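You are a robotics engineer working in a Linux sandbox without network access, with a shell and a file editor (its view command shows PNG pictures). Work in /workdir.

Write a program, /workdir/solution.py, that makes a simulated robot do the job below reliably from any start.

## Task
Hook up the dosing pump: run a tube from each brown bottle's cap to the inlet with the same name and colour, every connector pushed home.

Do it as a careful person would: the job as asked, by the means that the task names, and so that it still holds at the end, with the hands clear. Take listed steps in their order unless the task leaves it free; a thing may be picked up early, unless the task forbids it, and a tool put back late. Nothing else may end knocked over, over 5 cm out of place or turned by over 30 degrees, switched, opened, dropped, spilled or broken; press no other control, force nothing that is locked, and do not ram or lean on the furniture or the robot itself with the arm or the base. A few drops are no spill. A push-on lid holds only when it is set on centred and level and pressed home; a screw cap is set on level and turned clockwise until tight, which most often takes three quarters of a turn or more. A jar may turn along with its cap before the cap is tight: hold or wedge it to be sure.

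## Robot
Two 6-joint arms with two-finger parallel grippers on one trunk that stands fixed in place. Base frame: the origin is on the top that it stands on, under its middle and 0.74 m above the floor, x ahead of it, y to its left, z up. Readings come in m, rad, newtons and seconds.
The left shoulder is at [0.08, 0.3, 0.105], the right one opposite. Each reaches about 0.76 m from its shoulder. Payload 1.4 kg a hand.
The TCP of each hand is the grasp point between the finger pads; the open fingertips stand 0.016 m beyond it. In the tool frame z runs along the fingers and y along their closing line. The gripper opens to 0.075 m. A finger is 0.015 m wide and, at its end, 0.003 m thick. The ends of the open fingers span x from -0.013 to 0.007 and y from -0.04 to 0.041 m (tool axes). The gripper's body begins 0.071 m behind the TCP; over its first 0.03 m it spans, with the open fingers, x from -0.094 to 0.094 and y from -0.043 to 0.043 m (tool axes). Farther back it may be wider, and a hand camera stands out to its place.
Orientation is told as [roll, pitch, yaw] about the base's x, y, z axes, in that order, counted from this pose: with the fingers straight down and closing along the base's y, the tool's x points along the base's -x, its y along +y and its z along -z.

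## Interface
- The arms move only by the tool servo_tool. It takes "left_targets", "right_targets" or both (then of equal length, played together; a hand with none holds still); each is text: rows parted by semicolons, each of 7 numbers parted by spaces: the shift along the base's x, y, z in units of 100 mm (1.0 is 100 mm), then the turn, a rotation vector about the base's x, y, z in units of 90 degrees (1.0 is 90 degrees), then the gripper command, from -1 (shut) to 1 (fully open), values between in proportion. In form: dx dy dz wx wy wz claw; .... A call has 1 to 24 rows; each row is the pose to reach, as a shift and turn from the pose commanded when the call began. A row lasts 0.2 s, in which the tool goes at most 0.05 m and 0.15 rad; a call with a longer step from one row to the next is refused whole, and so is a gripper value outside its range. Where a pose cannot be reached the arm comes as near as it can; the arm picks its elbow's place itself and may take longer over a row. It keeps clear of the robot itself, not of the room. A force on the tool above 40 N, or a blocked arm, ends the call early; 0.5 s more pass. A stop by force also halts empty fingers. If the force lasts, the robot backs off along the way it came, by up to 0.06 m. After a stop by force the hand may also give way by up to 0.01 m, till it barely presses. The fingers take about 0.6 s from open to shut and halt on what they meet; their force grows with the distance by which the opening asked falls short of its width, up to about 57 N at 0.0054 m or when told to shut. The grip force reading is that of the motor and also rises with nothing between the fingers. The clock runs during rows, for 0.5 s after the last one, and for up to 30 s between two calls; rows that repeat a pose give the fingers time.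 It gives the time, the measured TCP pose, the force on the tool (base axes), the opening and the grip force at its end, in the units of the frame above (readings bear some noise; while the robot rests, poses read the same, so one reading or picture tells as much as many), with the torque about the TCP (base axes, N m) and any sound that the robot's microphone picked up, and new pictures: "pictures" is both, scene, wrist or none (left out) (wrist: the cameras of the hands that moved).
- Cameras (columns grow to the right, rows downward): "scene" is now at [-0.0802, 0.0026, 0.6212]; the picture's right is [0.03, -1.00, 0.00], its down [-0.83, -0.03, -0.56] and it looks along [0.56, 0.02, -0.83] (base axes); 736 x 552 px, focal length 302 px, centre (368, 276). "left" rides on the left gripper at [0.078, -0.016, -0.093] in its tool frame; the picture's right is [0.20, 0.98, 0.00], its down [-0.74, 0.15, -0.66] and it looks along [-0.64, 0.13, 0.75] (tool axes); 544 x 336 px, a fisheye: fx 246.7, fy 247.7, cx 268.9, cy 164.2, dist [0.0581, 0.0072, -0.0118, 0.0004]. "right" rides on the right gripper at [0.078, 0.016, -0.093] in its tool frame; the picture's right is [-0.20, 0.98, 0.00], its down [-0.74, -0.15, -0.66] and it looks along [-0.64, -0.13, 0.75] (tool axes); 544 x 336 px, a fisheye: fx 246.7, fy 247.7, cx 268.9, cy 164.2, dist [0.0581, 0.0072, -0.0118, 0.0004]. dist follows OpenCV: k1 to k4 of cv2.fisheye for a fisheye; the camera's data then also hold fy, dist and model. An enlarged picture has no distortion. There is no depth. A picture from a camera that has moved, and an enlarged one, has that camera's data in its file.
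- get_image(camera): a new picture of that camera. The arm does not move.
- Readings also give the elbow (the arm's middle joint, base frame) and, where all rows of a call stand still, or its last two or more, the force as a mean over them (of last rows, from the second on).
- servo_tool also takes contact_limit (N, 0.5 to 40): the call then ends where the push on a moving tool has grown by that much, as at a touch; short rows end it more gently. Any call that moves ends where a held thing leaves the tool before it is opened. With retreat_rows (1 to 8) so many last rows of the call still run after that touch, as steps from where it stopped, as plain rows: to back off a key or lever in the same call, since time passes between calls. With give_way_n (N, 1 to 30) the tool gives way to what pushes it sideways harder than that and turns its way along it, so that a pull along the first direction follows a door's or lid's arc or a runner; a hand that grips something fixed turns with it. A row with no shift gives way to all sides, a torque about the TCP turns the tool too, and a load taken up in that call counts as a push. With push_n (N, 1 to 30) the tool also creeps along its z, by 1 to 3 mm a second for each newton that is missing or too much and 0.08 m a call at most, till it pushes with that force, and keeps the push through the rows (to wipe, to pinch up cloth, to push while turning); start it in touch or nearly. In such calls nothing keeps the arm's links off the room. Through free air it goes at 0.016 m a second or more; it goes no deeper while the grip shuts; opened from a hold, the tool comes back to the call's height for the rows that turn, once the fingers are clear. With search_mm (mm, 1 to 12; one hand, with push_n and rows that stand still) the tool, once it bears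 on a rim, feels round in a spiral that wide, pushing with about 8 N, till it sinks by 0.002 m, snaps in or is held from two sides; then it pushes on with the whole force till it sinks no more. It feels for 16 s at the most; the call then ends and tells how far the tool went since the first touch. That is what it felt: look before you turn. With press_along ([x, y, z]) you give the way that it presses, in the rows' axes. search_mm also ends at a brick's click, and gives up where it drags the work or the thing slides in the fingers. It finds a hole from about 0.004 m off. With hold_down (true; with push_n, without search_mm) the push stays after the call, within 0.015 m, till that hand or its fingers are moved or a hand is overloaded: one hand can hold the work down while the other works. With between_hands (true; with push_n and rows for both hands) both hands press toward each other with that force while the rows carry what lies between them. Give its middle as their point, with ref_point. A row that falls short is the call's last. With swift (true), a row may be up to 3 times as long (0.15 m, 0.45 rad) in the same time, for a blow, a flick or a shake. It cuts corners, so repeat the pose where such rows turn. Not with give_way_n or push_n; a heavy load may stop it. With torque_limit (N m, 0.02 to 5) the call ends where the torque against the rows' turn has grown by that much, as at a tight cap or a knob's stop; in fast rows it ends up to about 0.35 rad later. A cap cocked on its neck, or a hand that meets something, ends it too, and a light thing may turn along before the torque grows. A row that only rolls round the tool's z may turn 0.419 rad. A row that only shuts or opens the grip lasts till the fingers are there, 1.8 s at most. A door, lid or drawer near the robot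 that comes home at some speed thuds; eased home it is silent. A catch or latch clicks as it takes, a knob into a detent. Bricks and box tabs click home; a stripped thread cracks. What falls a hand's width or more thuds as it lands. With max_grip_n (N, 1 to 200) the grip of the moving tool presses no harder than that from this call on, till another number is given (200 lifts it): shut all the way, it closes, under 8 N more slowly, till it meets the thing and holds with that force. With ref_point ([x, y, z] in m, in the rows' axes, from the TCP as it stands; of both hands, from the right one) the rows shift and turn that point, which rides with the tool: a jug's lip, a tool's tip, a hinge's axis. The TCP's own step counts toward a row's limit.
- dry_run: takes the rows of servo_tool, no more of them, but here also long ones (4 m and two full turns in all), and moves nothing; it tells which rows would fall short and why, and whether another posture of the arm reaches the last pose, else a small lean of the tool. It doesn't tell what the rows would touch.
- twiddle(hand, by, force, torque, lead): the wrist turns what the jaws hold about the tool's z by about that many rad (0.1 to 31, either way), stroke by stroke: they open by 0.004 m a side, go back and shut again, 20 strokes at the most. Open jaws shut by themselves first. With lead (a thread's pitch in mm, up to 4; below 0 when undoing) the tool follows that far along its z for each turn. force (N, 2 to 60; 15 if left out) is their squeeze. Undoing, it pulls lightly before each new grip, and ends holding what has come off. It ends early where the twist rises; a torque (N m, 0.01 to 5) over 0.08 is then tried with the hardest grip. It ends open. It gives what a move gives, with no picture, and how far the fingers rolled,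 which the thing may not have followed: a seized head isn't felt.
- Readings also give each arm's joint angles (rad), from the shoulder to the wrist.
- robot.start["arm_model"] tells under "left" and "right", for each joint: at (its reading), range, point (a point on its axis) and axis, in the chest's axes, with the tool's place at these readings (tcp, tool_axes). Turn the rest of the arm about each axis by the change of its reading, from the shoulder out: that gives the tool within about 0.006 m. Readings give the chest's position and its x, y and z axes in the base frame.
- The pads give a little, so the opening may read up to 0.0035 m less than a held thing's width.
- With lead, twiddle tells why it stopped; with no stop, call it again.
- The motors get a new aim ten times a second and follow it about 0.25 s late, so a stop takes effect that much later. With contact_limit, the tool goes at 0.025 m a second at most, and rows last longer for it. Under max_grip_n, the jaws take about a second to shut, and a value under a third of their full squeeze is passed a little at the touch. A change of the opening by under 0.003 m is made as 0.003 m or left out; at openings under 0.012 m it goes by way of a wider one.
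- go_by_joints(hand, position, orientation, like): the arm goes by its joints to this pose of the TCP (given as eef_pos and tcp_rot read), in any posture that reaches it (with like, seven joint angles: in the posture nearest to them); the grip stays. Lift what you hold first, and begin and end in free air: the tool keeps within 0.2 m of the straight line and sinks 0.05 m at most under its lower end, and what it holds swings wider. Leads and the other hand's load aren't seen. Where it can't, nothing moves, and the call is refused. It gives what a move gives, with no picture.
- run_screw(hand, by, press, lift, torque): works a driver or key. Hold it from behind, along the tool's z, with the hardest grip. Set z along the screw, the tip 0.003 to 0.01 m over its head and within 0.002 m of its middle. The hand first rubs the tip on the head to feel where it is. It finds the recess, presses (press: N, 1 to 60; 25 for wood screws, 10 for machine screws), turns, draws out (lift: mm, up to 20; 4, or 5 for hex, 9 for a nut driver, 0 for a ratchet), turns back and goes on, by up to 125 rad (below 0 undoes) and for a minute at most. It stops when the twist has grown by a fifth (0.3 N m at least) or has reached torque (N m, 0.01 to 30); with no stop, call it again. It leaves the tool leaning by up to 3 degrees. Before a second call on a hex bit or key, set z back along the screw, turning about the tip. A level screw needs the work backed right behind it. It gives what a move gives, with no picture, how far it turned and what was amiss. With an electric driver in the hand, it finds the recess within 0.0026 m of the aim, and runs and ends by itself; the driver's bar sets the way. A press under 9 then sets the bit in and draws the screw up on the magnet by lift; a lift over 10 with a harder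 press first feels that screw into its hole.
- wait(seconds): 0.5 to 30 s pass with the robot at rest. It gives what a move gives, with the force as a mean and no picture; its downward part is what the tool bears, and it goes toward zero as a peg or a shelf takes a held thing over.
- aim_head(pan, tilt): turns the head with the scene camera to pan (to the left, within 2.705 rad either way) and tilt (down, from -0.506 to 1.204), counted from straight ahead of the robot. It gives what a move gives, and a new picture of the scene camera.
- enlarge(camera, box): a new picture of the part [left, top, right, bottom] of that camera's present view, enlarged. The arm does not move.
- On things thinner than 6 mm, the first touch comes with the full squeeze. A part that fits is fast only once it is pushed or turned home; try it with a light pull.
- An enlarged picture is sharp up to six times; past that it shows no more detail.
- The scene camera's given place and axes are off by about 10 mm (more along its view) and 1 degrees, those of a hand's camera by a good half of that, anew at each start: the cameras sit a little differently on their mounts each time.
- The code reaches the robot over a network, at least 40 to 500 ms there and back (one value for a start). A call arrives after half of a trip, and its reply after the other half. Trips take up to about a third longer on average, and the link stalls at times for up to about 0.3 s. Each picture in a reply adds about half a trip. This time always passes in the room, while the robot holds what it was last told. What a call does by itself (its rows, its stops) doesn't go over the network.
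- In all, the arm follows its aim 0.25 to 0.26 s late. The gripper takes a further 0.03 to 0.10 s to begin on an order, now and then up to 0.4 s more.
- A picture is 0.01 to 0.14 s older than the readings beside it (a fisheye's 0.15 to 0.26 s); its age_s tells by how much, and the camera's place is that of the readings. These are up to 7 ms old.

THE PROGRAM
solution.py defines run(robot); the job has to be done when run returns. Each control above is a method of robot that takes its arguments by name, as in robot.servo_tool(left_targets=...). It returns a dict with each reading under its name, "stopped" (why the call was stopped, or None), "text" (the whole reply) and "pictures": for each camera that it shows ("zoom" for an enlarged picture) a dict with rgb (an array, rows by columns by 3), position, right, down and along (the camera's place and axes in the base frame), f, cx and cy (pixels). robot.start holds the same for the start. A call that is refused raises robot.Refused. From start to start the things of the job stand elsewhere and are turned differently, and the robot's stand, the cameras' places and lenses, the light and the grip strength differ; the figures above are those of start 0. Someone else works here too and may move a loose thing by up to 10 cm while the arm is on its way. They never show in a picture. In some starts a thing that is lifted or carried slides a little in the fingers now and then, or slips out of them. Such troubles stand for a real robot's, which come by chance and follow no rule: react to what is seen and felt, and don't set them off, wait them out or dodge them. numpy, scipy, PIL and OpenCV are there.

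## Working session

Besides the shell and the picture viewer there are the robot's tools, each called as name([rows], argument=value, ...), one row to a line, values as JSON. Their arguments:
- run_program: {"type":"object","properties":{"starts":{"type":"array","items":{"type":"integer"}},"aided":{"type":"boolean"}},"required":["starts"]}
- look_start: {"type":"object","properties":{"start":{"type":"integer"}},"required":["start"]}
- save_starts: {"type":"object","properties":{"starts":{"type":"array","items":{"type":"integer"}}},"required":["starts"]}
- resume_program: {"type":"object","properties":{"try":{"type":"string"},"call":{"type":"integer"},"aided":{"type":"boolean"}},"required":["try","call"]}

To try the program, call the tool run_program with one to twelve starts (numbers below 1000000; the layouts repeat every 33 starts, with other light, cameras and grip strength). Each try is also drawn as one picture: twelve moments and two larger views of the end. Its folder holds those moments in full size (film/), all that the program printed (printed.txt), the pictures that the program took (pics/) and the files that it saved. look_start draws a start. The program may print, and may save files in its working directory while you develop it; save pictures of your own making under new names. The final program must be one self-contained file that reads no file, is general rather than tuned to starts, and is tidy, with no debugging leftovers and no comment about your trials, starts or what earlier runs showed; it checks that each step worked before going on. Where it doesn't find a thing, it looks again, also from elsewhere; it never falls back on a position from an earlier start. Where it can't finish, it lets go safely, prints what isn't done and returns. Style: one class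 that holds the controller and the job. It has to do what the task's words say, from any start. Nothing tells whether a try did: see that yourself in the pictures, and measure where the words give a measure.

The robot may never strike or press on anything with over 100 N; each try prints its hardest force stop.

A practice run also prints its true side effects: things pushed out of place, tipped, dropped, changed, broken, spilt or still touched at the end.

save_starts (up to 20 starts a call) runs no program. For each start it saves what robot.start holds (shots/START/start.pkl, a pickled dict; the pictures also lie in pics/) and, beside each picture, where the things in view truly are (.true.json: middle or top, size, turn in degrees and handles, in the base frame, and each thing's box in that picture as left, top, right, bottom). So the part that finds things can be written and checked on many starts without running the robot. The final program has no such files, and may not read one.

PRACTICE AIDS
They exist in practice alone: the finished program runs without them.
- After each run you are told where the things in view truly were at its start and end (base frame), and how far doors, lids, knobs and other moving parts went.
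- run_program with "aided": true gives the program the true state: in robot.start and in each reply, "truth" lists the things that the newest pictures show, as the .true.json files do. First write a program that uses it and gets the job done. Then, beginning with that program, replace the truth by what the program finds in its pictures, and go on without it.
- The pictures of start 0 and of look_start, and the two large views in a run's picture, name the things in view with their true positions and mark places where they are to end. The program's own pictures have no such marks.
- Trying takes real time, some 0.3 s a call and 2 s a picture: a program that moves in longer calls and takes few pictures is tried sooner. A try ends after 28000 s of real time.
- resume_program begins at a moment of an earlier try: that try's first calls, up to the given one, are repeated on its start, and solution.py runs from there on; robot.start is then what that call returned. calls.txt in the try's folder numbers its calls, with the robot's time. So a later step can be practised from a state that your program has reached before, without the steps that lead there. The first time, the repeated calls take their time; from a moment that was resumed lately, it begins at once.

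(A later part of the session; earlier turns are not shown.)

```bash
cd /workdir && wc -l src/*.py && cat src/0_head.py src/1_math.py src/2_move.py
```

```text
   83 src/0_head.py
   77 src/1_math.py
  154 src/2_move.py
  268 src/3_see.py
   60 src/4_see2.py
  120 src/5_survey.py
  164 src/6_pick.py
  171 src/7_plug.py
  116 src/8_job.py
 1213 total
"""Hooks up the dosing pump: one tube from each bottle's cap to the inlet of the same colour.

Each hand takes one end of a tube, swings the connector round in its fingers against a bottle rack
until the spigot points along the fingers, and pushes it into its socket until it snaps.
"""
import re

import cv2
import numpy as np
from scipy import ndimage
from scipy.optimize import least_squares, linear_sum_assignment
from scipy.signal import fftconvolve
from scipy.spatial import ConvexHull
from scipy.spatial.transform import Rotation

HANDS = ("left", "right")
SIDE = {"left": 1, "right": -1}
OTHER = {"left": "right", "right": "left"}
AHEAD, LEFT, UP = np.eye(3)
FLAT = np.array([1.0, 1.0, 0.0])
TCP = np.zeros(3)
FINGERS_DOWN = np.diag([-1.0, 1.0, -1.0])

# The arm: base yaw, shoulder, elbow, wrist pitch, wrist swing, roll.
SHOULDER = (0.02, 0.105)
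UPPER_ARM, FOREARM, FOREARM_BEND, WRIST = 0.2641, 0.2522, 0.2402, 0.074
TCP_OFFSET = np.array([0.044, 0.0, 0.1663])
JOINT_LOW = np.array([-2.583, -1.536, 0.035, -1.536, -1.536, -2.059])
JOINT_HIGH = np.array([2.583, 2.059, 3.054, 1.536, 1.536, 2.059])
JOINT_MARGIN = 0.05
JOINT_STIFFNESS = np.array([78.0, 78.0, 75.0, 9.0, 9.0, 5.0])

# The hand in its tool frame; its shape as balls (x, y, z, radius), for a finger with y from its pad.
FULL_OPENING = 0.075
FINGER_APEX = np.array([-0.005, 0.0, 0.016])
FINGER_CORNER = np.array([0.007, 0.0, 0.016])
FINGER_BALLS = np.array([(-0.003, 0.0, 0.012, 0.004), (0.004, 0.003, 0.0, 0.004), (0.002, 0.005, -0.015, 0.006),
                         (0.0, 0.008, -0.032, 0.008), (-0.002, 0.013, -0.05, 0.011), (-0.016, 0.003, 0.0, 0.004),
                         (-0.03, 0.005, -0.016, 0.006), (-0.046, 0.008, -0.035, 0.008),
                         (-0.066, 0.011, -0.052, 0.01), (-0.084, 0.013, -0.06, 0.011)])
BODY_BALLS = np.array([(x, y, -0.076, 0.013) for x in (-0.082, -0.056, -0.03, -0.003) for y in (-0.031, 0.031)]
                      + [(-0.044, 0.0, z, 0.031) for z in (-0.1, -0.13, -0.16)] + [(-0.082, 0.0, -0.097, 0.014)])
CAMERA_BALLS = np.array([(0.086, 0.018, -0.103, 0.019)] + [(x, 0.14 * x + 0.006, -0.112, 0.009)
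                                                           for x in (0.0, 0.02, 0.04, 0.06)])

# A connector as (place along its axis, radius): spigot, barrel with taper, sleeve.
CONNECTOR = (((0.018, 0.00143), (0.017, 0.00193), (0.009, 0.00193)),
             ((0.009, 0.00594), (-0.008, 0.00594), (-0.011, 0.0032)),
             ((-0.011, 0.0032), (-0.018, 0.0028)))
SPIGOT_TIP, BARREL_FACE, BARREL_RADIUS = 0.018, 0.009, 0.006
TUBE_SPAN = 0.494
HOLE_RADIUS = 0.0024
# Round a socket: the radii of its pale middle and its coloured field; its circles as (radius, depth, what is beyond).
SOCKET_PATTERN = {"cap": (0.0026, 0.005, 0.016), "inlet": (0.009, 0.0125, 0.017)}
SOCKET_CIRCLES = {"cap": ((0.0024, 0.0, "lighter"), (0.0031, 0.0, "coloured"), (0.0191, 0.0, "plain")),
                  "inlet": ((0.0024, 0.0, "lighter"), (0.0107, 0.0003, "coloured"))}
SOCKET_HEIGHT = {"cap": 0.104, "inlet": 0.078}
RACK_HALF_DEPTH = 0.043

# The angle between the fingers and the spigot when a connector is taken from the table.
PICK_ANGLE = np.radians(62)


class PumpHookup:
    """The controller of both arms and the job that they do."""

    def __init__(self, robot):
        self.robot = robot
        self.now = robot.start
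        self.sounds = ""
        self.opening = dict.fromkeys(HANDS, FULL_OPENING)
        self.held = dict.fromkeys(HANDS)
        self.lens = {hand: np.zeros(3) for hand in HANDS}
        self.bias = {hand: np.zeros(3) for hand in HANDS}
        self.mount = {hand: self.in_tool_frame(self.camera_of(robot.start["pictures"][hand]), *self.pose(hand))
                      for hand in HANDS}
        self.head = None
        self.sockets, self.pairs, self.obstacles = [], [], []
        self.lying, self.spare, self.misses = [], [], []
        self.lane, self.last_held = {}, {}
        self.row = 0.0
        self.middle = 0.0

    # ---------------------------------------------------------------- geometry

    @staticmethod
    def unit(v):
        return np.asarray(v, float) / np.linalg.norm(v)

    @staticmethod
    def turn(vector):
        return Rotation.from_rotvec(vector).as_matrix()

    @staticmethod
    def turn_of(R):
        return Rotation.from_matrix(R).as_rotvec()

    @staticmethod
    def heading(angle):
        return np.array([np.cos(angle), np.sin(angle), 0.0])

    @staticmethod
    def grip_axes(axis, camera_side, angle):
        """Tool axes that hold a spigot along `axis`, at `angle` from the fingers."""
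        z = np.cos(angle) * axis - np.sin(angle) * camera_side
        x = np.sin(angle) * axis + np.cos(angle) * camera_side
        return np.c_[x, np.cross(z, x), z]

    @staticmethod
    def arm_base(hand):
        return np.array([0.06, 0.3 * SIDE[hand], 0.0])

    def joints_for(self, hand, p, R):
        """Closed-form inverse kinematics; NaN where the pose is out of reach."""
        w = p - R @ TCP_OFFSET - self.arm_base(hand)
        yaw = np.arctan2(w[1], w[0])
        out, left = self.heading(yaw), self.heading(yaw + np.pi / 2)
        x, z = R[:, 0], R[:, 2]
        pitch = np.arctan2(-z[2], z @ out)
        under = -np.sin(pitch) * out - np.cos(pitch) * UP
        roll = np.arctan2(x @ np.cross(z, under), x @ under)
        a = w @ out - WRIST * np.cos(pitch) - SHOULDER[0]
        b = w[2] + WRIST * np.sin(pitch) - SHOULDER[1]
        d = np.hypot(a, b)
        if not abs(UPPER_ARM - FOREARM) < d < UPPER_ARM + FOREARM:
            return np.full(6, np.nan)
        shoulder = np.arctan2(a, b) - np.arccos((UPPER_ARM**2 + d * d - FOREARM**2) / (2 * UPPER_ARM * d))
        elbow = np.pi + FOREARM_BEND - np.arccos((UPPER_ARM**2 + FOREARM**2 - d * d) / (2 * UPPER_ARM * FOREARM))
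        wrist = (pitch - shoulder - elbow + 1.5 * np.pi) % (2 * np.pi) - np.pi
        return np.array([yaw, shoulder, elbow, wrist, np.arcsin(np.clip(z @ left, -1, 1)), roll])

    def chain(self, hand, q):
        """The TCP's pose and each joint's place and axis."""
        out, left = self.heading(q[0]), self.heading(q[0] + np.pi / 2)
        pitches = np.cumsum([q[1] - np.pi / 2, q[2] - FOREARM_BEND, q[3] + FOREARM_BEND, np.pi / 2])
        upper, fore, link, under = (np.cos(a) * out - np.sin(a) * UP for a in pitches)
        base = self.arm_base(hand)
        shoulder = base + SHOULDER[0] * out + SHOULDER[1] * UP
        elbow = shoulder + UPPER_ARM * upper
        pitch_joint = elbow + FOREARM * fore
        wrist = pitch_joint + WRIST * link
        z = np.cos(q[4]) * link + np.sin(q[4]) * left
        x = np.cos(q[5]) * under + np.sin(q[5]) * np.cross(z, under)
        R = np.c_[x, np.cross(z, x), z]
        places = np.array([base, shoulder, elbow, pitch_joint, wrist, wrist])
        return wrist + R @ TCP_OFFSET, R, places, np.array([UP, left, left, left, -under, z])

    def jacobian(self, hand, q, point):
        """Motion of a point that is given in the tool frame, per joint."""
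        p, R, places, axes = self.chain(hand, q)
        return np.vstack([np.cross(axes, p + R @ point - places).T, axes.T])

    def yielding(self, hand, q, point, force):
        """How far the soft joints must be led for that point to press with this force."""
        return self.jacobian(hand, q, point)[:3].T @ force / JOINT_STIFFNESS

    @staticmethod
    def joint_room(q):
        return -1.0 if np.isnan(q).any() else min((q - JOINT_LOW).min(), (JOINT_HIGH - q).min())

    # ---------------------------------------------------------------- moving

    def call(self, control, **arguments):
        reply = getattr(self.robot, control)(**arguments)
        if "left_eef_pos" in reply:
            self.now = reply
        self.sounds += " ".join(line for line in reply["text"].splitlines() if line.startswith("heard"))
        return reply

    def pose(self, hand):
        R = Rotation.from_euler("xyz", self.now[hand + "_tcp_rot"]).as_matrix() @ FINGERS_DOWN
        return np.array(self.now[hand + "_eef_pos"]), R

    def where(self, hand, point=TCP):
        p, R = self.pose(hand)
        return p + R @ point

    def joints(self, hand):
        return self.joints_for(hand, *self.pose(hand))

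    def force(self, hand):
        return np.array(self.now[hand + "_wrist_force"])

    def rows(self, hand, track):
        """The poses of a track as rows, counted from its first pose."""
        p0, R0 = track[0]
        claw = 2 * self.opening[hand] / FULL_OPENING - 1
        rows = (np.r_[(p - p0) * 10, self.turn_of(R @ R0.T) / (np.pi / 2), claw] for p, R in track[1:])
        return ";".join(" ".join(f"{x:.5f}" for x in row) for row in rows)

    def play(self, paths, pace=1.0, rest=0, **options):
        """Runs through joint waypoints; each path begins where its arm's command stands. Tells why it stopped."""
        tracks = {hand: [self.chain(hand, path[0])[:2]] for hand, path in paths.items()}
        for leg in range(max(map(len, paths.values())) - 1):
            ends = {hand: (path[min(leg, len(path) - 1)], path[min(leg + 1, len(path) - 1)])
                    for hand, path in paths.items()}
            count = 1
            for hand, (a, b) in ends.items():
                for q in np.linspace(a, b, 5):
                    speed = self.jacobian(hand, q, TCP) @ (b - a) / pace
                    count = max(count, np.linalg.norm(speed[:3]) / 0.04, np.linalg.norm(speed[3:]) / 0.12)
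            for hand, (a, b) in ends.items():
                tracks[hand] += [self.chain(hand, q)[:2] for q in np.linspace(a, b, int(np.ceil(count)) + 1)[1:]]
        for track in tracks.values():
            track += track[-1:] * rest
        for first in range(0, min(map(len, tracks.values())) - 1, 24):
            rows = {hand + "_targets": self.rows(hand, track[first:first + 25]) for hand, track in tracks.items()}
            stopped = self.call("servo_tool", **rows, **options)["stopped"]
            if stopped:
                return stopped
        return None

    def go(self, goals, **options):
        """Takes each hand from where it is through its joint waypoints."""
        return self.play({hand: [self.joints(hand), *path] for hand, path in goals.items()}, **options)

    def reach(self, hand, place, R, point=TCP):
        """Joints that bring a point of the tool to a place, with the hand leaning outward as far as it must."""
        across = self.unit(np.cross(place - self.arm_base(hand), UP))
        for lean in np.arange(0, 1.9, 0.02):
            leaned = self.turn(lean * across) @ R
            q = self.joints_for(hand, place - leaned @ point, leaned)
            if q[3] < JOINT_HIGH[3] - JOINT_MARGIN:
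                return np.clip(q, JOINT_LOW + JOINT_MARGIN, JOINT_HIGH - JOINT_MARGIN)
        raise RuntimeError(f"the {hand} hand cannot reach {place.round(2)}")

    def upright(self, hand, place, camera_side=None):
        """Joints for the fingers down at a place, with the camera toward the arm's base or as given."""
        if camera_side is None:
            camera_side = self.unit((self.arm_base(hand) - place) * FLAT)
        return self.reach(hand, place, self.grip_axes(-UP, camera_side, 0.0))

    def shift(self, hand, step, **options):
        p, R = self.pose(hand)
        return self.go({hand: [self.reach(hand, p + step * part, R) for part in (0.5, 1.0)]}, **options)

    def settle(self, hand, place, R, point=TCP, tolerance=0.001):
        """Goes to a pose and makes up for what the soft joints leave out; the height matters less."""
        for _ in range(8):
            stopped = self.go({hand: [self.reach(hand, place, R, point)]}, pace=0.5, rest=1)
            if stopped or np.linalg.norm((self.where(hand, point) - place) * [1, 1, 0.3]) < tolerance:
                break

    def bear_down(self, hand, place, R, point):
        """Lowers a point of the tool toward a place till it bears lightly on something; tells whether it does."""
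        for _ in range(5):
            if not self.go({hand: [self.reach(hand, place, R, point)]}, pace=0.08, contact_limit=3):
                break
            height = self.where(hand, point)[2]
            self.shift(hand, -0.002 * UP, rest=1)
            if height - self.where(hand, point)[2] < 0.001:
                return True
        return False

    def grip(self, hand, opening, **options):
        self.opening[hand] = opening
        self.go({hand: []}, rest=3, **options)

    def holds(self, hand):
        """Whether the fingers still have a barrel between them."""
        if self.held[hand]:
            self.last_held[hand] = self.where(hand)
        if self.held[hand] and not 0.008 < self.now[hand + "_width"] < 0.0128:
            self.say(f"the {hand} hand has lost its connector")
            self.held[hand] = None
        return self.held[hand] is not None

    def rise(self, hands):
        """Takes these hands straight up to where they can travel."""
        low = {hand: self.pose(hand) for hand in hands if self.where(hand)[2] < 0.09}
        if low:
            self.go({hand: [self.reach(hand, p + UP * (0.1 - p[2]) * part, R) for part in (0.3, 1.0)]
                     for hand, (p, R) in low.items()})

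    def park(self, hands):
        """Swings these hands out to the sides, clear of the work and of the head's view."""
        self.rise(hands)
        goals = {hand: [np.array([0.9 * SIDE[hand], -0.1, 1.5, 1.0, 0.0, 0.0])] for hand in hands}
        if any(np.abs(goals[hand][0] - self.joints(hand)).max() > 0.1 for hand in hands):
            self.go(goals)

    def standby(self, hand, beside):
        """Joints for waiting near the work at this y, with the side where the tube leaves the fingers toward it."""
        place = np.array([self.row + 0.19, beside + 0.235 * SIDE[hand], 0.12]) + self.bias[hand]
        return self.upright(hand, place, self.heading(1.6 * SIDE[hand]))

    def make_room(self, hand, y):
        """Gets the other hand out of the way of this one's work at this y."""
        other = OTHER[hand]
        self.rise(HANDS)
        if not self.held[other]:
            self.park([other])
        elif (y - self.where(other)[1]) * SIDE[hand] < 0.22:
            self.go({other: [self.standby(other, y)]}, pace=0.7)

    def clearance(self, hand, p, R, opening):
        """The least distance between the hand and what stands on the bench."""
        finger = FINGER_BALLS + [0, opening / 2, 0, 0]
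        balls = np.vstack([finger, finger * [1, -1, 1, 1], BODY_BALLS, CAMERA_BALLS * [1, -SIDE[hand], 1, 1]])
        return (self.distance_to_obstacles(p + balls[:, :3] @ R.T) - balls[:, 3]).min()

    def distance_to_obstacles(self, points):
        distances = []
        for middle, along, half, radius, top in self.obstacles:
            local = np.abs((points - middle) @ np.c_[along, np.cross(UP, along)]) - half
            aside = np.linalg.norm(np.maximum(local, 0), axis=1) + np.minimum(local.max(1), 0) - radius
            gaps = np.c_[aside, points[:, 2] - top]
            distances.append(np.linalg.norm(np.maximum(gaps, 0), axis=1) + np.minimum(gaps.max(1), 0))
        return np.min(distances, 0)

    @staticmethod
    def say(message):
        print(message)
```

```bash
cd /workdir && cat src/3_see.py src/4_see2.py
```

```text
    # ---------------------------------------------------------------- pictures

    @staticmethod
    def camera_of(picture, shift=0.0):
        return {"rgb": np.asarray(picture["rgb"], np.float32), "place": np.array(picture["position"]) + shift,
                "axes": np.array([picture["right"], picture["down"], picture["along"]]),
                "f": picture["f"], "centre": np.array([picture["cx"], picture["cy"]]) - 0.5}

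    @staticmethod
    def in_tool_frame(cam, p, R):
        return dict(cam, place=R.T @ (cam["place"] - p), axes=cam["axes"] @ R)

    def zoom(self, name, cam, pixel, half):
        """An enlarged picture about a pixel, kept within the camera's view."""
        size = np.array(cam["rgb"].shape[1::-1])
        half = np.minimum(half, size / 2)
        pixel = np.clip(pixel, half, size - half)
        box = [int(x) for x in np.r_[pixel - half, pixel + half]]
        return self.call("enlarge", camera=name, box=box)["pictures"]["zoom"]

    def head_view(self, y):
        """The head's view of the bench about this y."""
        centre = np.array([0.29, y, 0.03])
        half = 0.27 * self.head["f"] / np.linalg.norm(centre - self.head["place"])
        return self.camera_of(self.zoom("scene", self.head, self.project(self.head, centre), [half, 0.75 * half]))

    def hand_view(self, hand, place, span):
        """The hand camera's view of what lies within `span` of a place."""
        p, R = self.pose(hand)
        mount = self.mount[hand]
        d = mount["axes"] @ (R.T @ (place - p) - mount["place"] - self.lens[hand])
        aside = np.hypot(d[0], d[1]) + 1e-9
        angle = np.arctan2(aside, d[2])
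        pixel = mount["centre"] + mount["f"] * angle * (1 + 0.06 * angle**2) * d[:2] / aside
        half = max(45.0, mount["f"] * np.arctan(span / np.linalg.norm(d)))
        return self.camera_of(self.zoom(hand, mount, pixel, [half, half]), R @ self.lens[hand])

    @staticmethod
    def project(cam, points):
        d = (points - cam["place"]) @ cam["axes"].T
        return cam["centre"] + cam["f"] * d[..., :2] / d[..., 2:]

    @staticmethod
    def rays(cam, pixels):
        d = (pixels - cam["centre"]) / cam["f"]
        return d @ cam["axes"][:2] + cam["axes"][2]

    def on_level(self, cam, pixels, height):
        ray = self.rays(cam, pixels)
        return cam["place"] + ray * (height - cam["place"][2]) / ray[..., 2:]

    @staticmethod
    def sample(image, pixels):
        where = [pixels[..., 1], pixels[..., 0]]
        if image.ndim == 2:
            return ndimage.map_coordinates(image, where, order=1, mode="nearest")
        return np.stack([ndimage.map_coordinates(image[..., k], where, order=1, mode="nearest")
                         for k in range(image.shape[2])], -1)

    @staticmethod
    def chroma(rgb):
        """Hue and saturation as one complex number."""
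        r, g, b = np.moveaxis(rgb, -1, 0)
        return (r - (g + b) / 2 + 0.866j * (g - b)) / (rgb.max(-1) + 10)

    @staticmethod
    def circle(count):
        angle = np.arange(count) * 2 * np.pi / count
        return np.c_[np.cos(angle), np.sin(angle), 0 * angle]

    def sharpen(self, rgb, points, normals):
        """Moves points along their normals to where the colour changes most steeply."""
        steps = np.linspace(-3, 3, 13)
        for _ in range(2):
            profile = self.sample(rgb, points[:, None] + steps[:, None] * normals[:, None])
            change = (np.diff(profile, axis=1) ** 2).sum(-1) + 1e-9
            points = points + normals * ((change @ (steps[1:] + steps[:-1]) / 2) / change.sum(1))[:, None]
        return points

    # ---------------------------------------------------------------- seeing connectors

    def blue_blobs(self, cam, least, shadows):
        """The outlines of the connector-blue patches; next to shadows only the blueness tells the edge."""
        rgb = cv2.GaussianBlur(cam["rgb"], (0, 0), 0.8)
        rgb = rgb / self.cast(rgb)
        blue = rgb[..., 2] - rgb[..., :2].max(-1)
        mask = ((blue > 0.3 * (rgb[..., 2] + 20)) & (rgb[..., 0] < rgb[..., 1] + 0.25 * blue + 4)).astype(np.uint8)
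        mask = cv2.morphologyEx(mask, cv2.MORPH_CLOSE, np.ones((3, 3), np.uint8))
        blobs = []
        for contour in cv2.findContours(mask, cv2.RETR_EXTERNAL, cv2.CHAIN_APPROX_NONE)[0]:
            if cv2.contourArea(contour) < least:
                continue
            points = contour[:, 0].astype(float)
            along = np.roll(points, -3, 0) - np.roll(points, 3, 0)
            normals = np.c_[-along[:, 1], along[:, 0]] / (np.linalg.norm(along, axis=1)[:, None] + 1e-9)
            inside = ((points > 1) & (points < np.array(mask.shape[::-1]) - 2)).all(1)
            every = max(1, len(points) // 400)
            edge = self.sharpen(blue[..., None] if shadows else rgb, points[inside][::every], normals[inside][::every])
            blobs.append({"edge": edge, "moments": cv2.moments(contour), "cut": not inside.all()})
        return blobs

    def cast(self, rgb):
        """The colour cast, from the bright and nearly grey parts."""
        pixels = rgb[::4, ::4].reshape(-1, 3)
        grey = pixels[(np.abs(self.chroma(pixels)) < 0.25) & (pixels.min(1) > 90) & (pixels.max(1) < 252)]
        if len(grey) < 100:
            return np.ones(3, np.float32)
        colour = np.median(grey, 0)
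        return colour / colour.mean()

    def outline_gap(self, cam, middle, axis, pixels):
        """How far (m) each pixel lies outside the silhouette of a connector in this pose."""
        u = self.unit(np.cross(axis, middle - cam["place"]))
        ring = self.circle(24)[:, :2] @ np.array([u, np.cross(axis, u)])
        gaps = []
        for part in CONNECTOR:
            points = np.concatenate([middle + s * axis + r * ring for s, r in part])
            sides = ConvexHull(self.project(cam, points)).equations
            gaps.append((pixels @ sides[:, :2].T + sides[:, 2]).max(1))
        return np.min(gaps, 0) * np.linalg.norm(middle - cam["place"]) / cam["f"]

    def fit_connector(self, cam, edge, middle, axis, prior, grains):
        """Fits a connector to edge pixels, from coarse to fine; returns its pose and the gaps."""
        for grain in grains:
            u = self.unit(np.cross(axis, middle - cam["place"]))
            across = np.array([u, np.cross(axis, u)])

            def pose(x):
                return middle + x[:3] * 1e-3, self.unit(axis + x[3:] @ across * 0.05)

            def misfit(x):
                gap = self.outline_gap(cam, *pose(x), edge) / grain
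                return np.r_[gap * np.sqrt(60 / len(edge) / (1 + gap**2 / 4)), prior(*pose(x))]

            middle, axis = pose(least_squares(misfit, np.zeros(5), diff_step=None, max_nfev=15).x)
        return middle, axis, self.outline_gap(cam, middle, axis, edge)

    def lying_connectors(self, cam, level, slack):
        """All connectors that lie about level at a height that is known within `slack`."""
        found = []
        size = cam["f"] / np.linalg.norm(self.on_level(cam, cam["centre"], level) - cam["place"])
        for blob in self.blue_blobs(cam, 70e-6 * size**2, shadows=True):
            if blob["cut"]:
                continue
            m = blob["moments"]
            pixel = np.array([m["m10"], m["m01"]]) / m["m00"]
            if self.rays(cam, pixel)[2] > -0.3:
                continue
            flat = self.on_level(cam, blob["edge"], level)
            middle = self.on_level(cam, pixel, level)
            axis = np.linalg.svd(flat - middle, full_matrices=False)[2][0]
            if not 0.02 < np.ptp(flat @ axis) < 0.056:
                continue
            grain = max(0.00025, 0.5 / size)
            fits = [self.fit_connector(cam, blob["edge"], middle, sign * axis,
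                                       lambda c, a: [(c[2] - level) / slack, a[2] / 0.04], (3 * grain, grain))
                    for sign in (1, -1)]
            middle, axis, gap = min(fits, key=lambda fit: np.log1p((fit[2] / grain) ** 2).mean())
            found.append({"middle": middle, "axis": axis, "fit": (np.abs(gap) < 2 * grain).mean()})
        return found

    # ---------------------------------------------------------------- seeing sockets

    def sockets_in(self, cam, level):
        """Dark holes in the middle of a coloured cap, or of a white disc on a coloured label."""
        rgb = cam["rgb"] / self.cast(cam["rgb"])
        bright = rgb.max(-1)
        size = cam["f"] / np.linalg.norm(self.on_level(cam, cam["centre"], level) - cam["place"])
        core = cv2.GaussianBlur(bright, (0, 0), 0.0009 * size)
        dip = core / (cv2.GaussianBlur(bright, (0, 0), 0.005 * size) + 1)
        lowest = ndimage.minimum_filter(dip, int(0.008 * size) + 1)
        ring = self.circle(32)
        found = []
        for v, u in zip(*np.nonzero((dip == lowest) & (dip < 0.75))):
            pixel = np.array([u, v], float)
            if self.rays(cam, pixel)[2] > -0.3:
                continue
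            place = self.on_level(cam, pixel, level)
            near, far = (self.sample(rgb, self.project(cam, place + r * ring)) for r in (0.0065, 0.0148))
            colours = self.chroma(far)
            colour = np.median(colours.real) + 1j * np.median(colours.imag)
            even = (np.abs(colours - colour) < 0.35 * abs(colour)).mean()
            contrast = core[v, u] / (np.percentile(near.max(1), 20) + 1)
            if abs(colour) > 0.3 and even > 0.6 and contrast < 0.7:
                kind = "inlet" if np.median(np.abs(self.chroma(near))) < 0.5 * abs(colour) else "cap"
                found.append({"kind": kind, "pixel": pixel, "hue": np.angle(colour), "score": even - contrast})
        return found

    def colouring(self, cam, socket):
        """How strongly each pixel shows this socket's colour."""
        rgb = cv2.GaussianBlur(cam["rgb"], (0, 0), 0.8) / self.cast(cam["rgb"])
        chroma = self.chroma(rgb) * np.sqrt(rgb.max(-1) / 255)
        rivals = [s["hue"] for s in self.sockets if s["kind"] == socket["kind"] and s is not socket]
        own, *others = ((chroma * np.exp(-1j * hue)).real for hue in [socket["hue"], *rivals])
        return np.where(own > np.max(others, 0), own, 0.0)

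    def spot(self, cam, socket, guess, span):
        """Where a pale middle lies in a field of the socket's colour, on the level of the guess and near it."""
        core, inner, outer = SOCKET_PATTERN[socket["kind"]]
        step = span / 100
        x, y = np.meshgrid(*2 * [step * np.arange(-100 - int(outer / step), 101 + int(outer / step))], indexing="ij")
        points, radius = guess + np.stack([x, y, 0 * x], -1), np.hypot(x, y)
        colour = self.sample(self.colouring(cam, socket), self.project(cam, points))
        field, middle = (fftconvolve(colour, mask / mask.sum(), "same")
                         for mask in ((radius > inner) & (radius < outer), radius < core))
        best = np.unravel_index(np.argmax((field - 1.2 * middle) * (radius < span)), radius.shape)
        return points[best] if field[best] > 0.08 and middle[best] < 0.6 * field[best] else None

    def fit_socket(self, cam, socket, middle):
        """The middle and the axis of a socket's hole, from the circles round it."""
        colour, normal = self.colouring(cam, socket), UP
        images = {"lighter": cv2.GaussianBlur(cam["rgb"].mean(-1), (0, 0), 0.8), "coloured": colour, "plain": -colour}
        for play, grain in ((0.25, 3e-4), (0.14, 1e-4), (0.08, 5e-5)):
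            u = self.unit(np.cross(normal, AHEAD))
            spokes = self.circle(72)[:, :2] @ np.array([u, np.cross(normal, u)])
            marks = []
            for radius, sunk, beyond in SOCKET_CIRCLES[socket["kind"]]:
                ways = spokes[spokes @ (middle - cam["place"]) > 0] if beyond == "plain" else spokes
                steps = np.linspace(-1, 1, 41) * play * (0.5 * radius + 0.003)
                points = middle - sunk * normal + (radius + steps[:, None]) * ways[:, None]
                rise = np.gradient(self.sample(images[beyond], self.project(cam, points)), axis=1)
                peak = np.maximum(rise - 0.5 * rise.max(1, keepdims=True), 0) + 1e-12
                edge = (points * peak[..., None]).sum(1) / peak.sum(1)[:, None]
                clear = rise.max(1) > 0.3 * np.percentile(rise.max(1), 75)
                marks += [(*(point - cam["place"]), radius, sunk) for point in edge[clear]]
            if len(marks) < 60:
                return None
            rays, (radii, depths) = np.array(marks)[:, :3], np.array(marks)[:, 3:].T

            def pose(x):
                return middle + x[:3] * 1e-3, self.unit(normal + np.r_[x[3:], 0] * 0.1)

            def misfit(x):
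                c, n = pose(x)
                hits = cam["place"] - c + rays * (((c - cam["place"]) @ n - depths) / (rays @ n))[:, None]
                return np.r_[(np.linalg.norm(hits + depths[:, None] * n, axis=1) - radii) / grain, n[:2] / 0.1]

            fit = least_squares(misfit, np.zeros(5), loss="cauchy")
            middle, normal = pose(fit.x)
        return (middle, normal) if (np.abs(fit.fun) < 3).sum() > 80 else None

    def fit_hole(self, cam, pixel, level):
        """The middle and the axis of the hole at this pixel, from its dark ellipse."""
        middle, normal = self.on_level(cam, pixel, level), UP
        grey = cv2.GaussianBlur(cam["rgb"].mean(-1), (0, 0), 0.7)
        spokes = self.circle(64)
        outward = self.project(cam, middle + HOLE_RADIUS * spokes) - pixel
        steps = np.linspace(0.3, 1.7, 57)
        profile = self.sample(grey, pixel + steps[:, None] * outward[:, None])
        dark = np.median(profile[:, :6])
        lit = profile > (dark + np.median(profile.max(1))) / 2
        edge = (pixel + steps[lit.argmax(1)][:, None] * outward)[lit.any(1)]
        if len(edge) < 30:
            return None
        edge = self.sharpen(grey[..., None], edge, (outward / np.linalg.norm(outward, axis=1)[:, None])[lit.any(1)])
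        rays = self.rays(cam, edge)

        def gaps(x):
            c, n = middle + x[:3] * 1e-3, self.unit(normal + np.r_[x[3:], 0] * 0.1)
            hits = cam["place"] + rays * ((c - cam["place"]) @ n / (rays @ n))[:, None]
            return (np.linalg.norm(hits - c, axis=1) - HOLE_RADIUS) / 4e-5

        x = least_squares(lambda x: np.r_[gaps(x), x[3:]], np.zeros(5), loss="soft_l1").x
        x = least_squares(lambda x: np.r_[gaps(x), x[3:]], x, loss="cauchy").x
        if (np.abs(gaps(x)) < 2.5).sum() < 36:
            return None
        return middle + x[:3] * 1e-3, self.unit(normal + np.r_[x[3:], 0] * 0.1)

    # ---------------------------------------------------------------- seeing the hand

    def lens_shift(self, cam, p, R, width):
        """Where the hand's camera truly sits, from where it shows the two open fingertips."""
        place = R.T @ (cam["place"] - p)
        rgb = cv2.GaussianBlur(cam["rgb"], (0, 0), 1.0)
        grey = rgb.max(-1)
        seen, true = [], []
        for side in (-1, 1):
            corner = np.array([0.006, side * (width / 2 + 0.0015), 0.016])
            xs, ys = np.meshgrid(np.arange(-0.02, 0.016, 1e-4), np.arange(-0.02, 0.02, 2e-4), indexing="ij")
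            points = corner + np.stack([xs, ys, 0 * xs], -1)
            patch = self.sample(grey, self.project(cam, p + points @ R.T))
            dark, bright = np.percentile(patch, [3, 70])
            labels = ndimage.label(ndimage.binary_opening(patch < 0.6 * dark + 0.4 * bright, np.ones((3, 3))))[0]
            if bright < 1.6 * dark or not labels[0].any():
                return None
            rows, columns = np.nonzero(labels == np.bincount(labels[0][labels[0] > 0]).argmax())
            top = rows >= rows.max() - 5
            if rows.max() > len(xs) - 3 or np.ptp(columns[top]) > 25:
                return None
            seen.append([points[rows.max(), 0, 0], points[0, columns[top], 1].mean(), corner[2]])
            true.append(corner)
        seen, true = np.array(seen) - place, np.array(true)
        scale = (true[1, 1] - true[0, 1]) / (seen[1, 1] - seen[0, 1])
        shift = true.mean(0) - scale * seen.mean(0) - place
        return shift if np.linalg.norm(shift) < 0.02 and abs(seen[0, 0] - seen[1, 0]) < 0.003 else None

    def held_connector(self, cam):
        """The middle and the spigot's direction of the connector between the fingers (all in the tool frame)."""
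        grip = self.project(cam, np.array([0.003, 0.0, 0.013]))
        blobs = [blob for blob in self.blue_blobs(cam, 100, shadows=False)
                 if len(blob["edge"]) and np.linalg.norm(blob["edge"] - grip, axis=1).min() < 0.08 * cam["f"]]
        if not blobs:
            return None
        edge = np.concatenate([blob["edge"] for blob in blobs])
        rays = self.rays(cam, edge)
        at_tips = cam["place"] + rays * (FINGER_CORNER[2] - cam["place"][2]) / rays[:, 2:]
        behind_finger = (at_tips[:, 1] * np.sign(cam["place"][1]) > 0.0025) & (at_tips[:, 0] < FINGER_CORNER[0] + 0.001)
        edge = edge[(np.abs(at_tips[:, 1]) < 0.011) & (at_tips[:, 0] > -0.003) & ~behind_finger]
        if len(edge) < 30:
            return None

        def inliers(gap, grain):
            return (1 / (1 + (gap / grain) ** 2)).sum()

        fits = []
        for angle in (0.0, 0.2, 0.4, 0.7, 1.0):
            axis = np.array([np.sin(angle), 0.0, np.cos(angle)])
            starts = (np.array([x, y, 0.0145]) for x in np.arange(-0.009, 0.009, 0.0007) for y in (-0.001, 0, 0.001))
            middle = max(starts, key=lambda c: inliers(self.outline_gap(cam, c, axis, edge), 5e-4))
            fits.append(self.fit_connector(cam, edge, middle, axis,
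                                           lambda c, a: [c[1] / 0.002, a[1] / 0.02, (c[2] - 0.0145) / 0.001],
                                           (4e-4, 2e-4, 1e-4)))
        middle, axis, gap = max(fits, key=lambda fit: inliers(fit[2], 1.5e-4))
        close = np.abs(gap) < 0.0002
        to_tip = np.linalg.norm(edge - self.project(cam, middle + SPIGOT_TIP * axis), axis=1) / cam["f"]
        if (close & (to_tip < 0.02)).sum() < 6:
            return None
        return {"middle": middle, "axis": axis, "fit": close.sum() / (np.abs(gap) < 0.0015).sum()}
```

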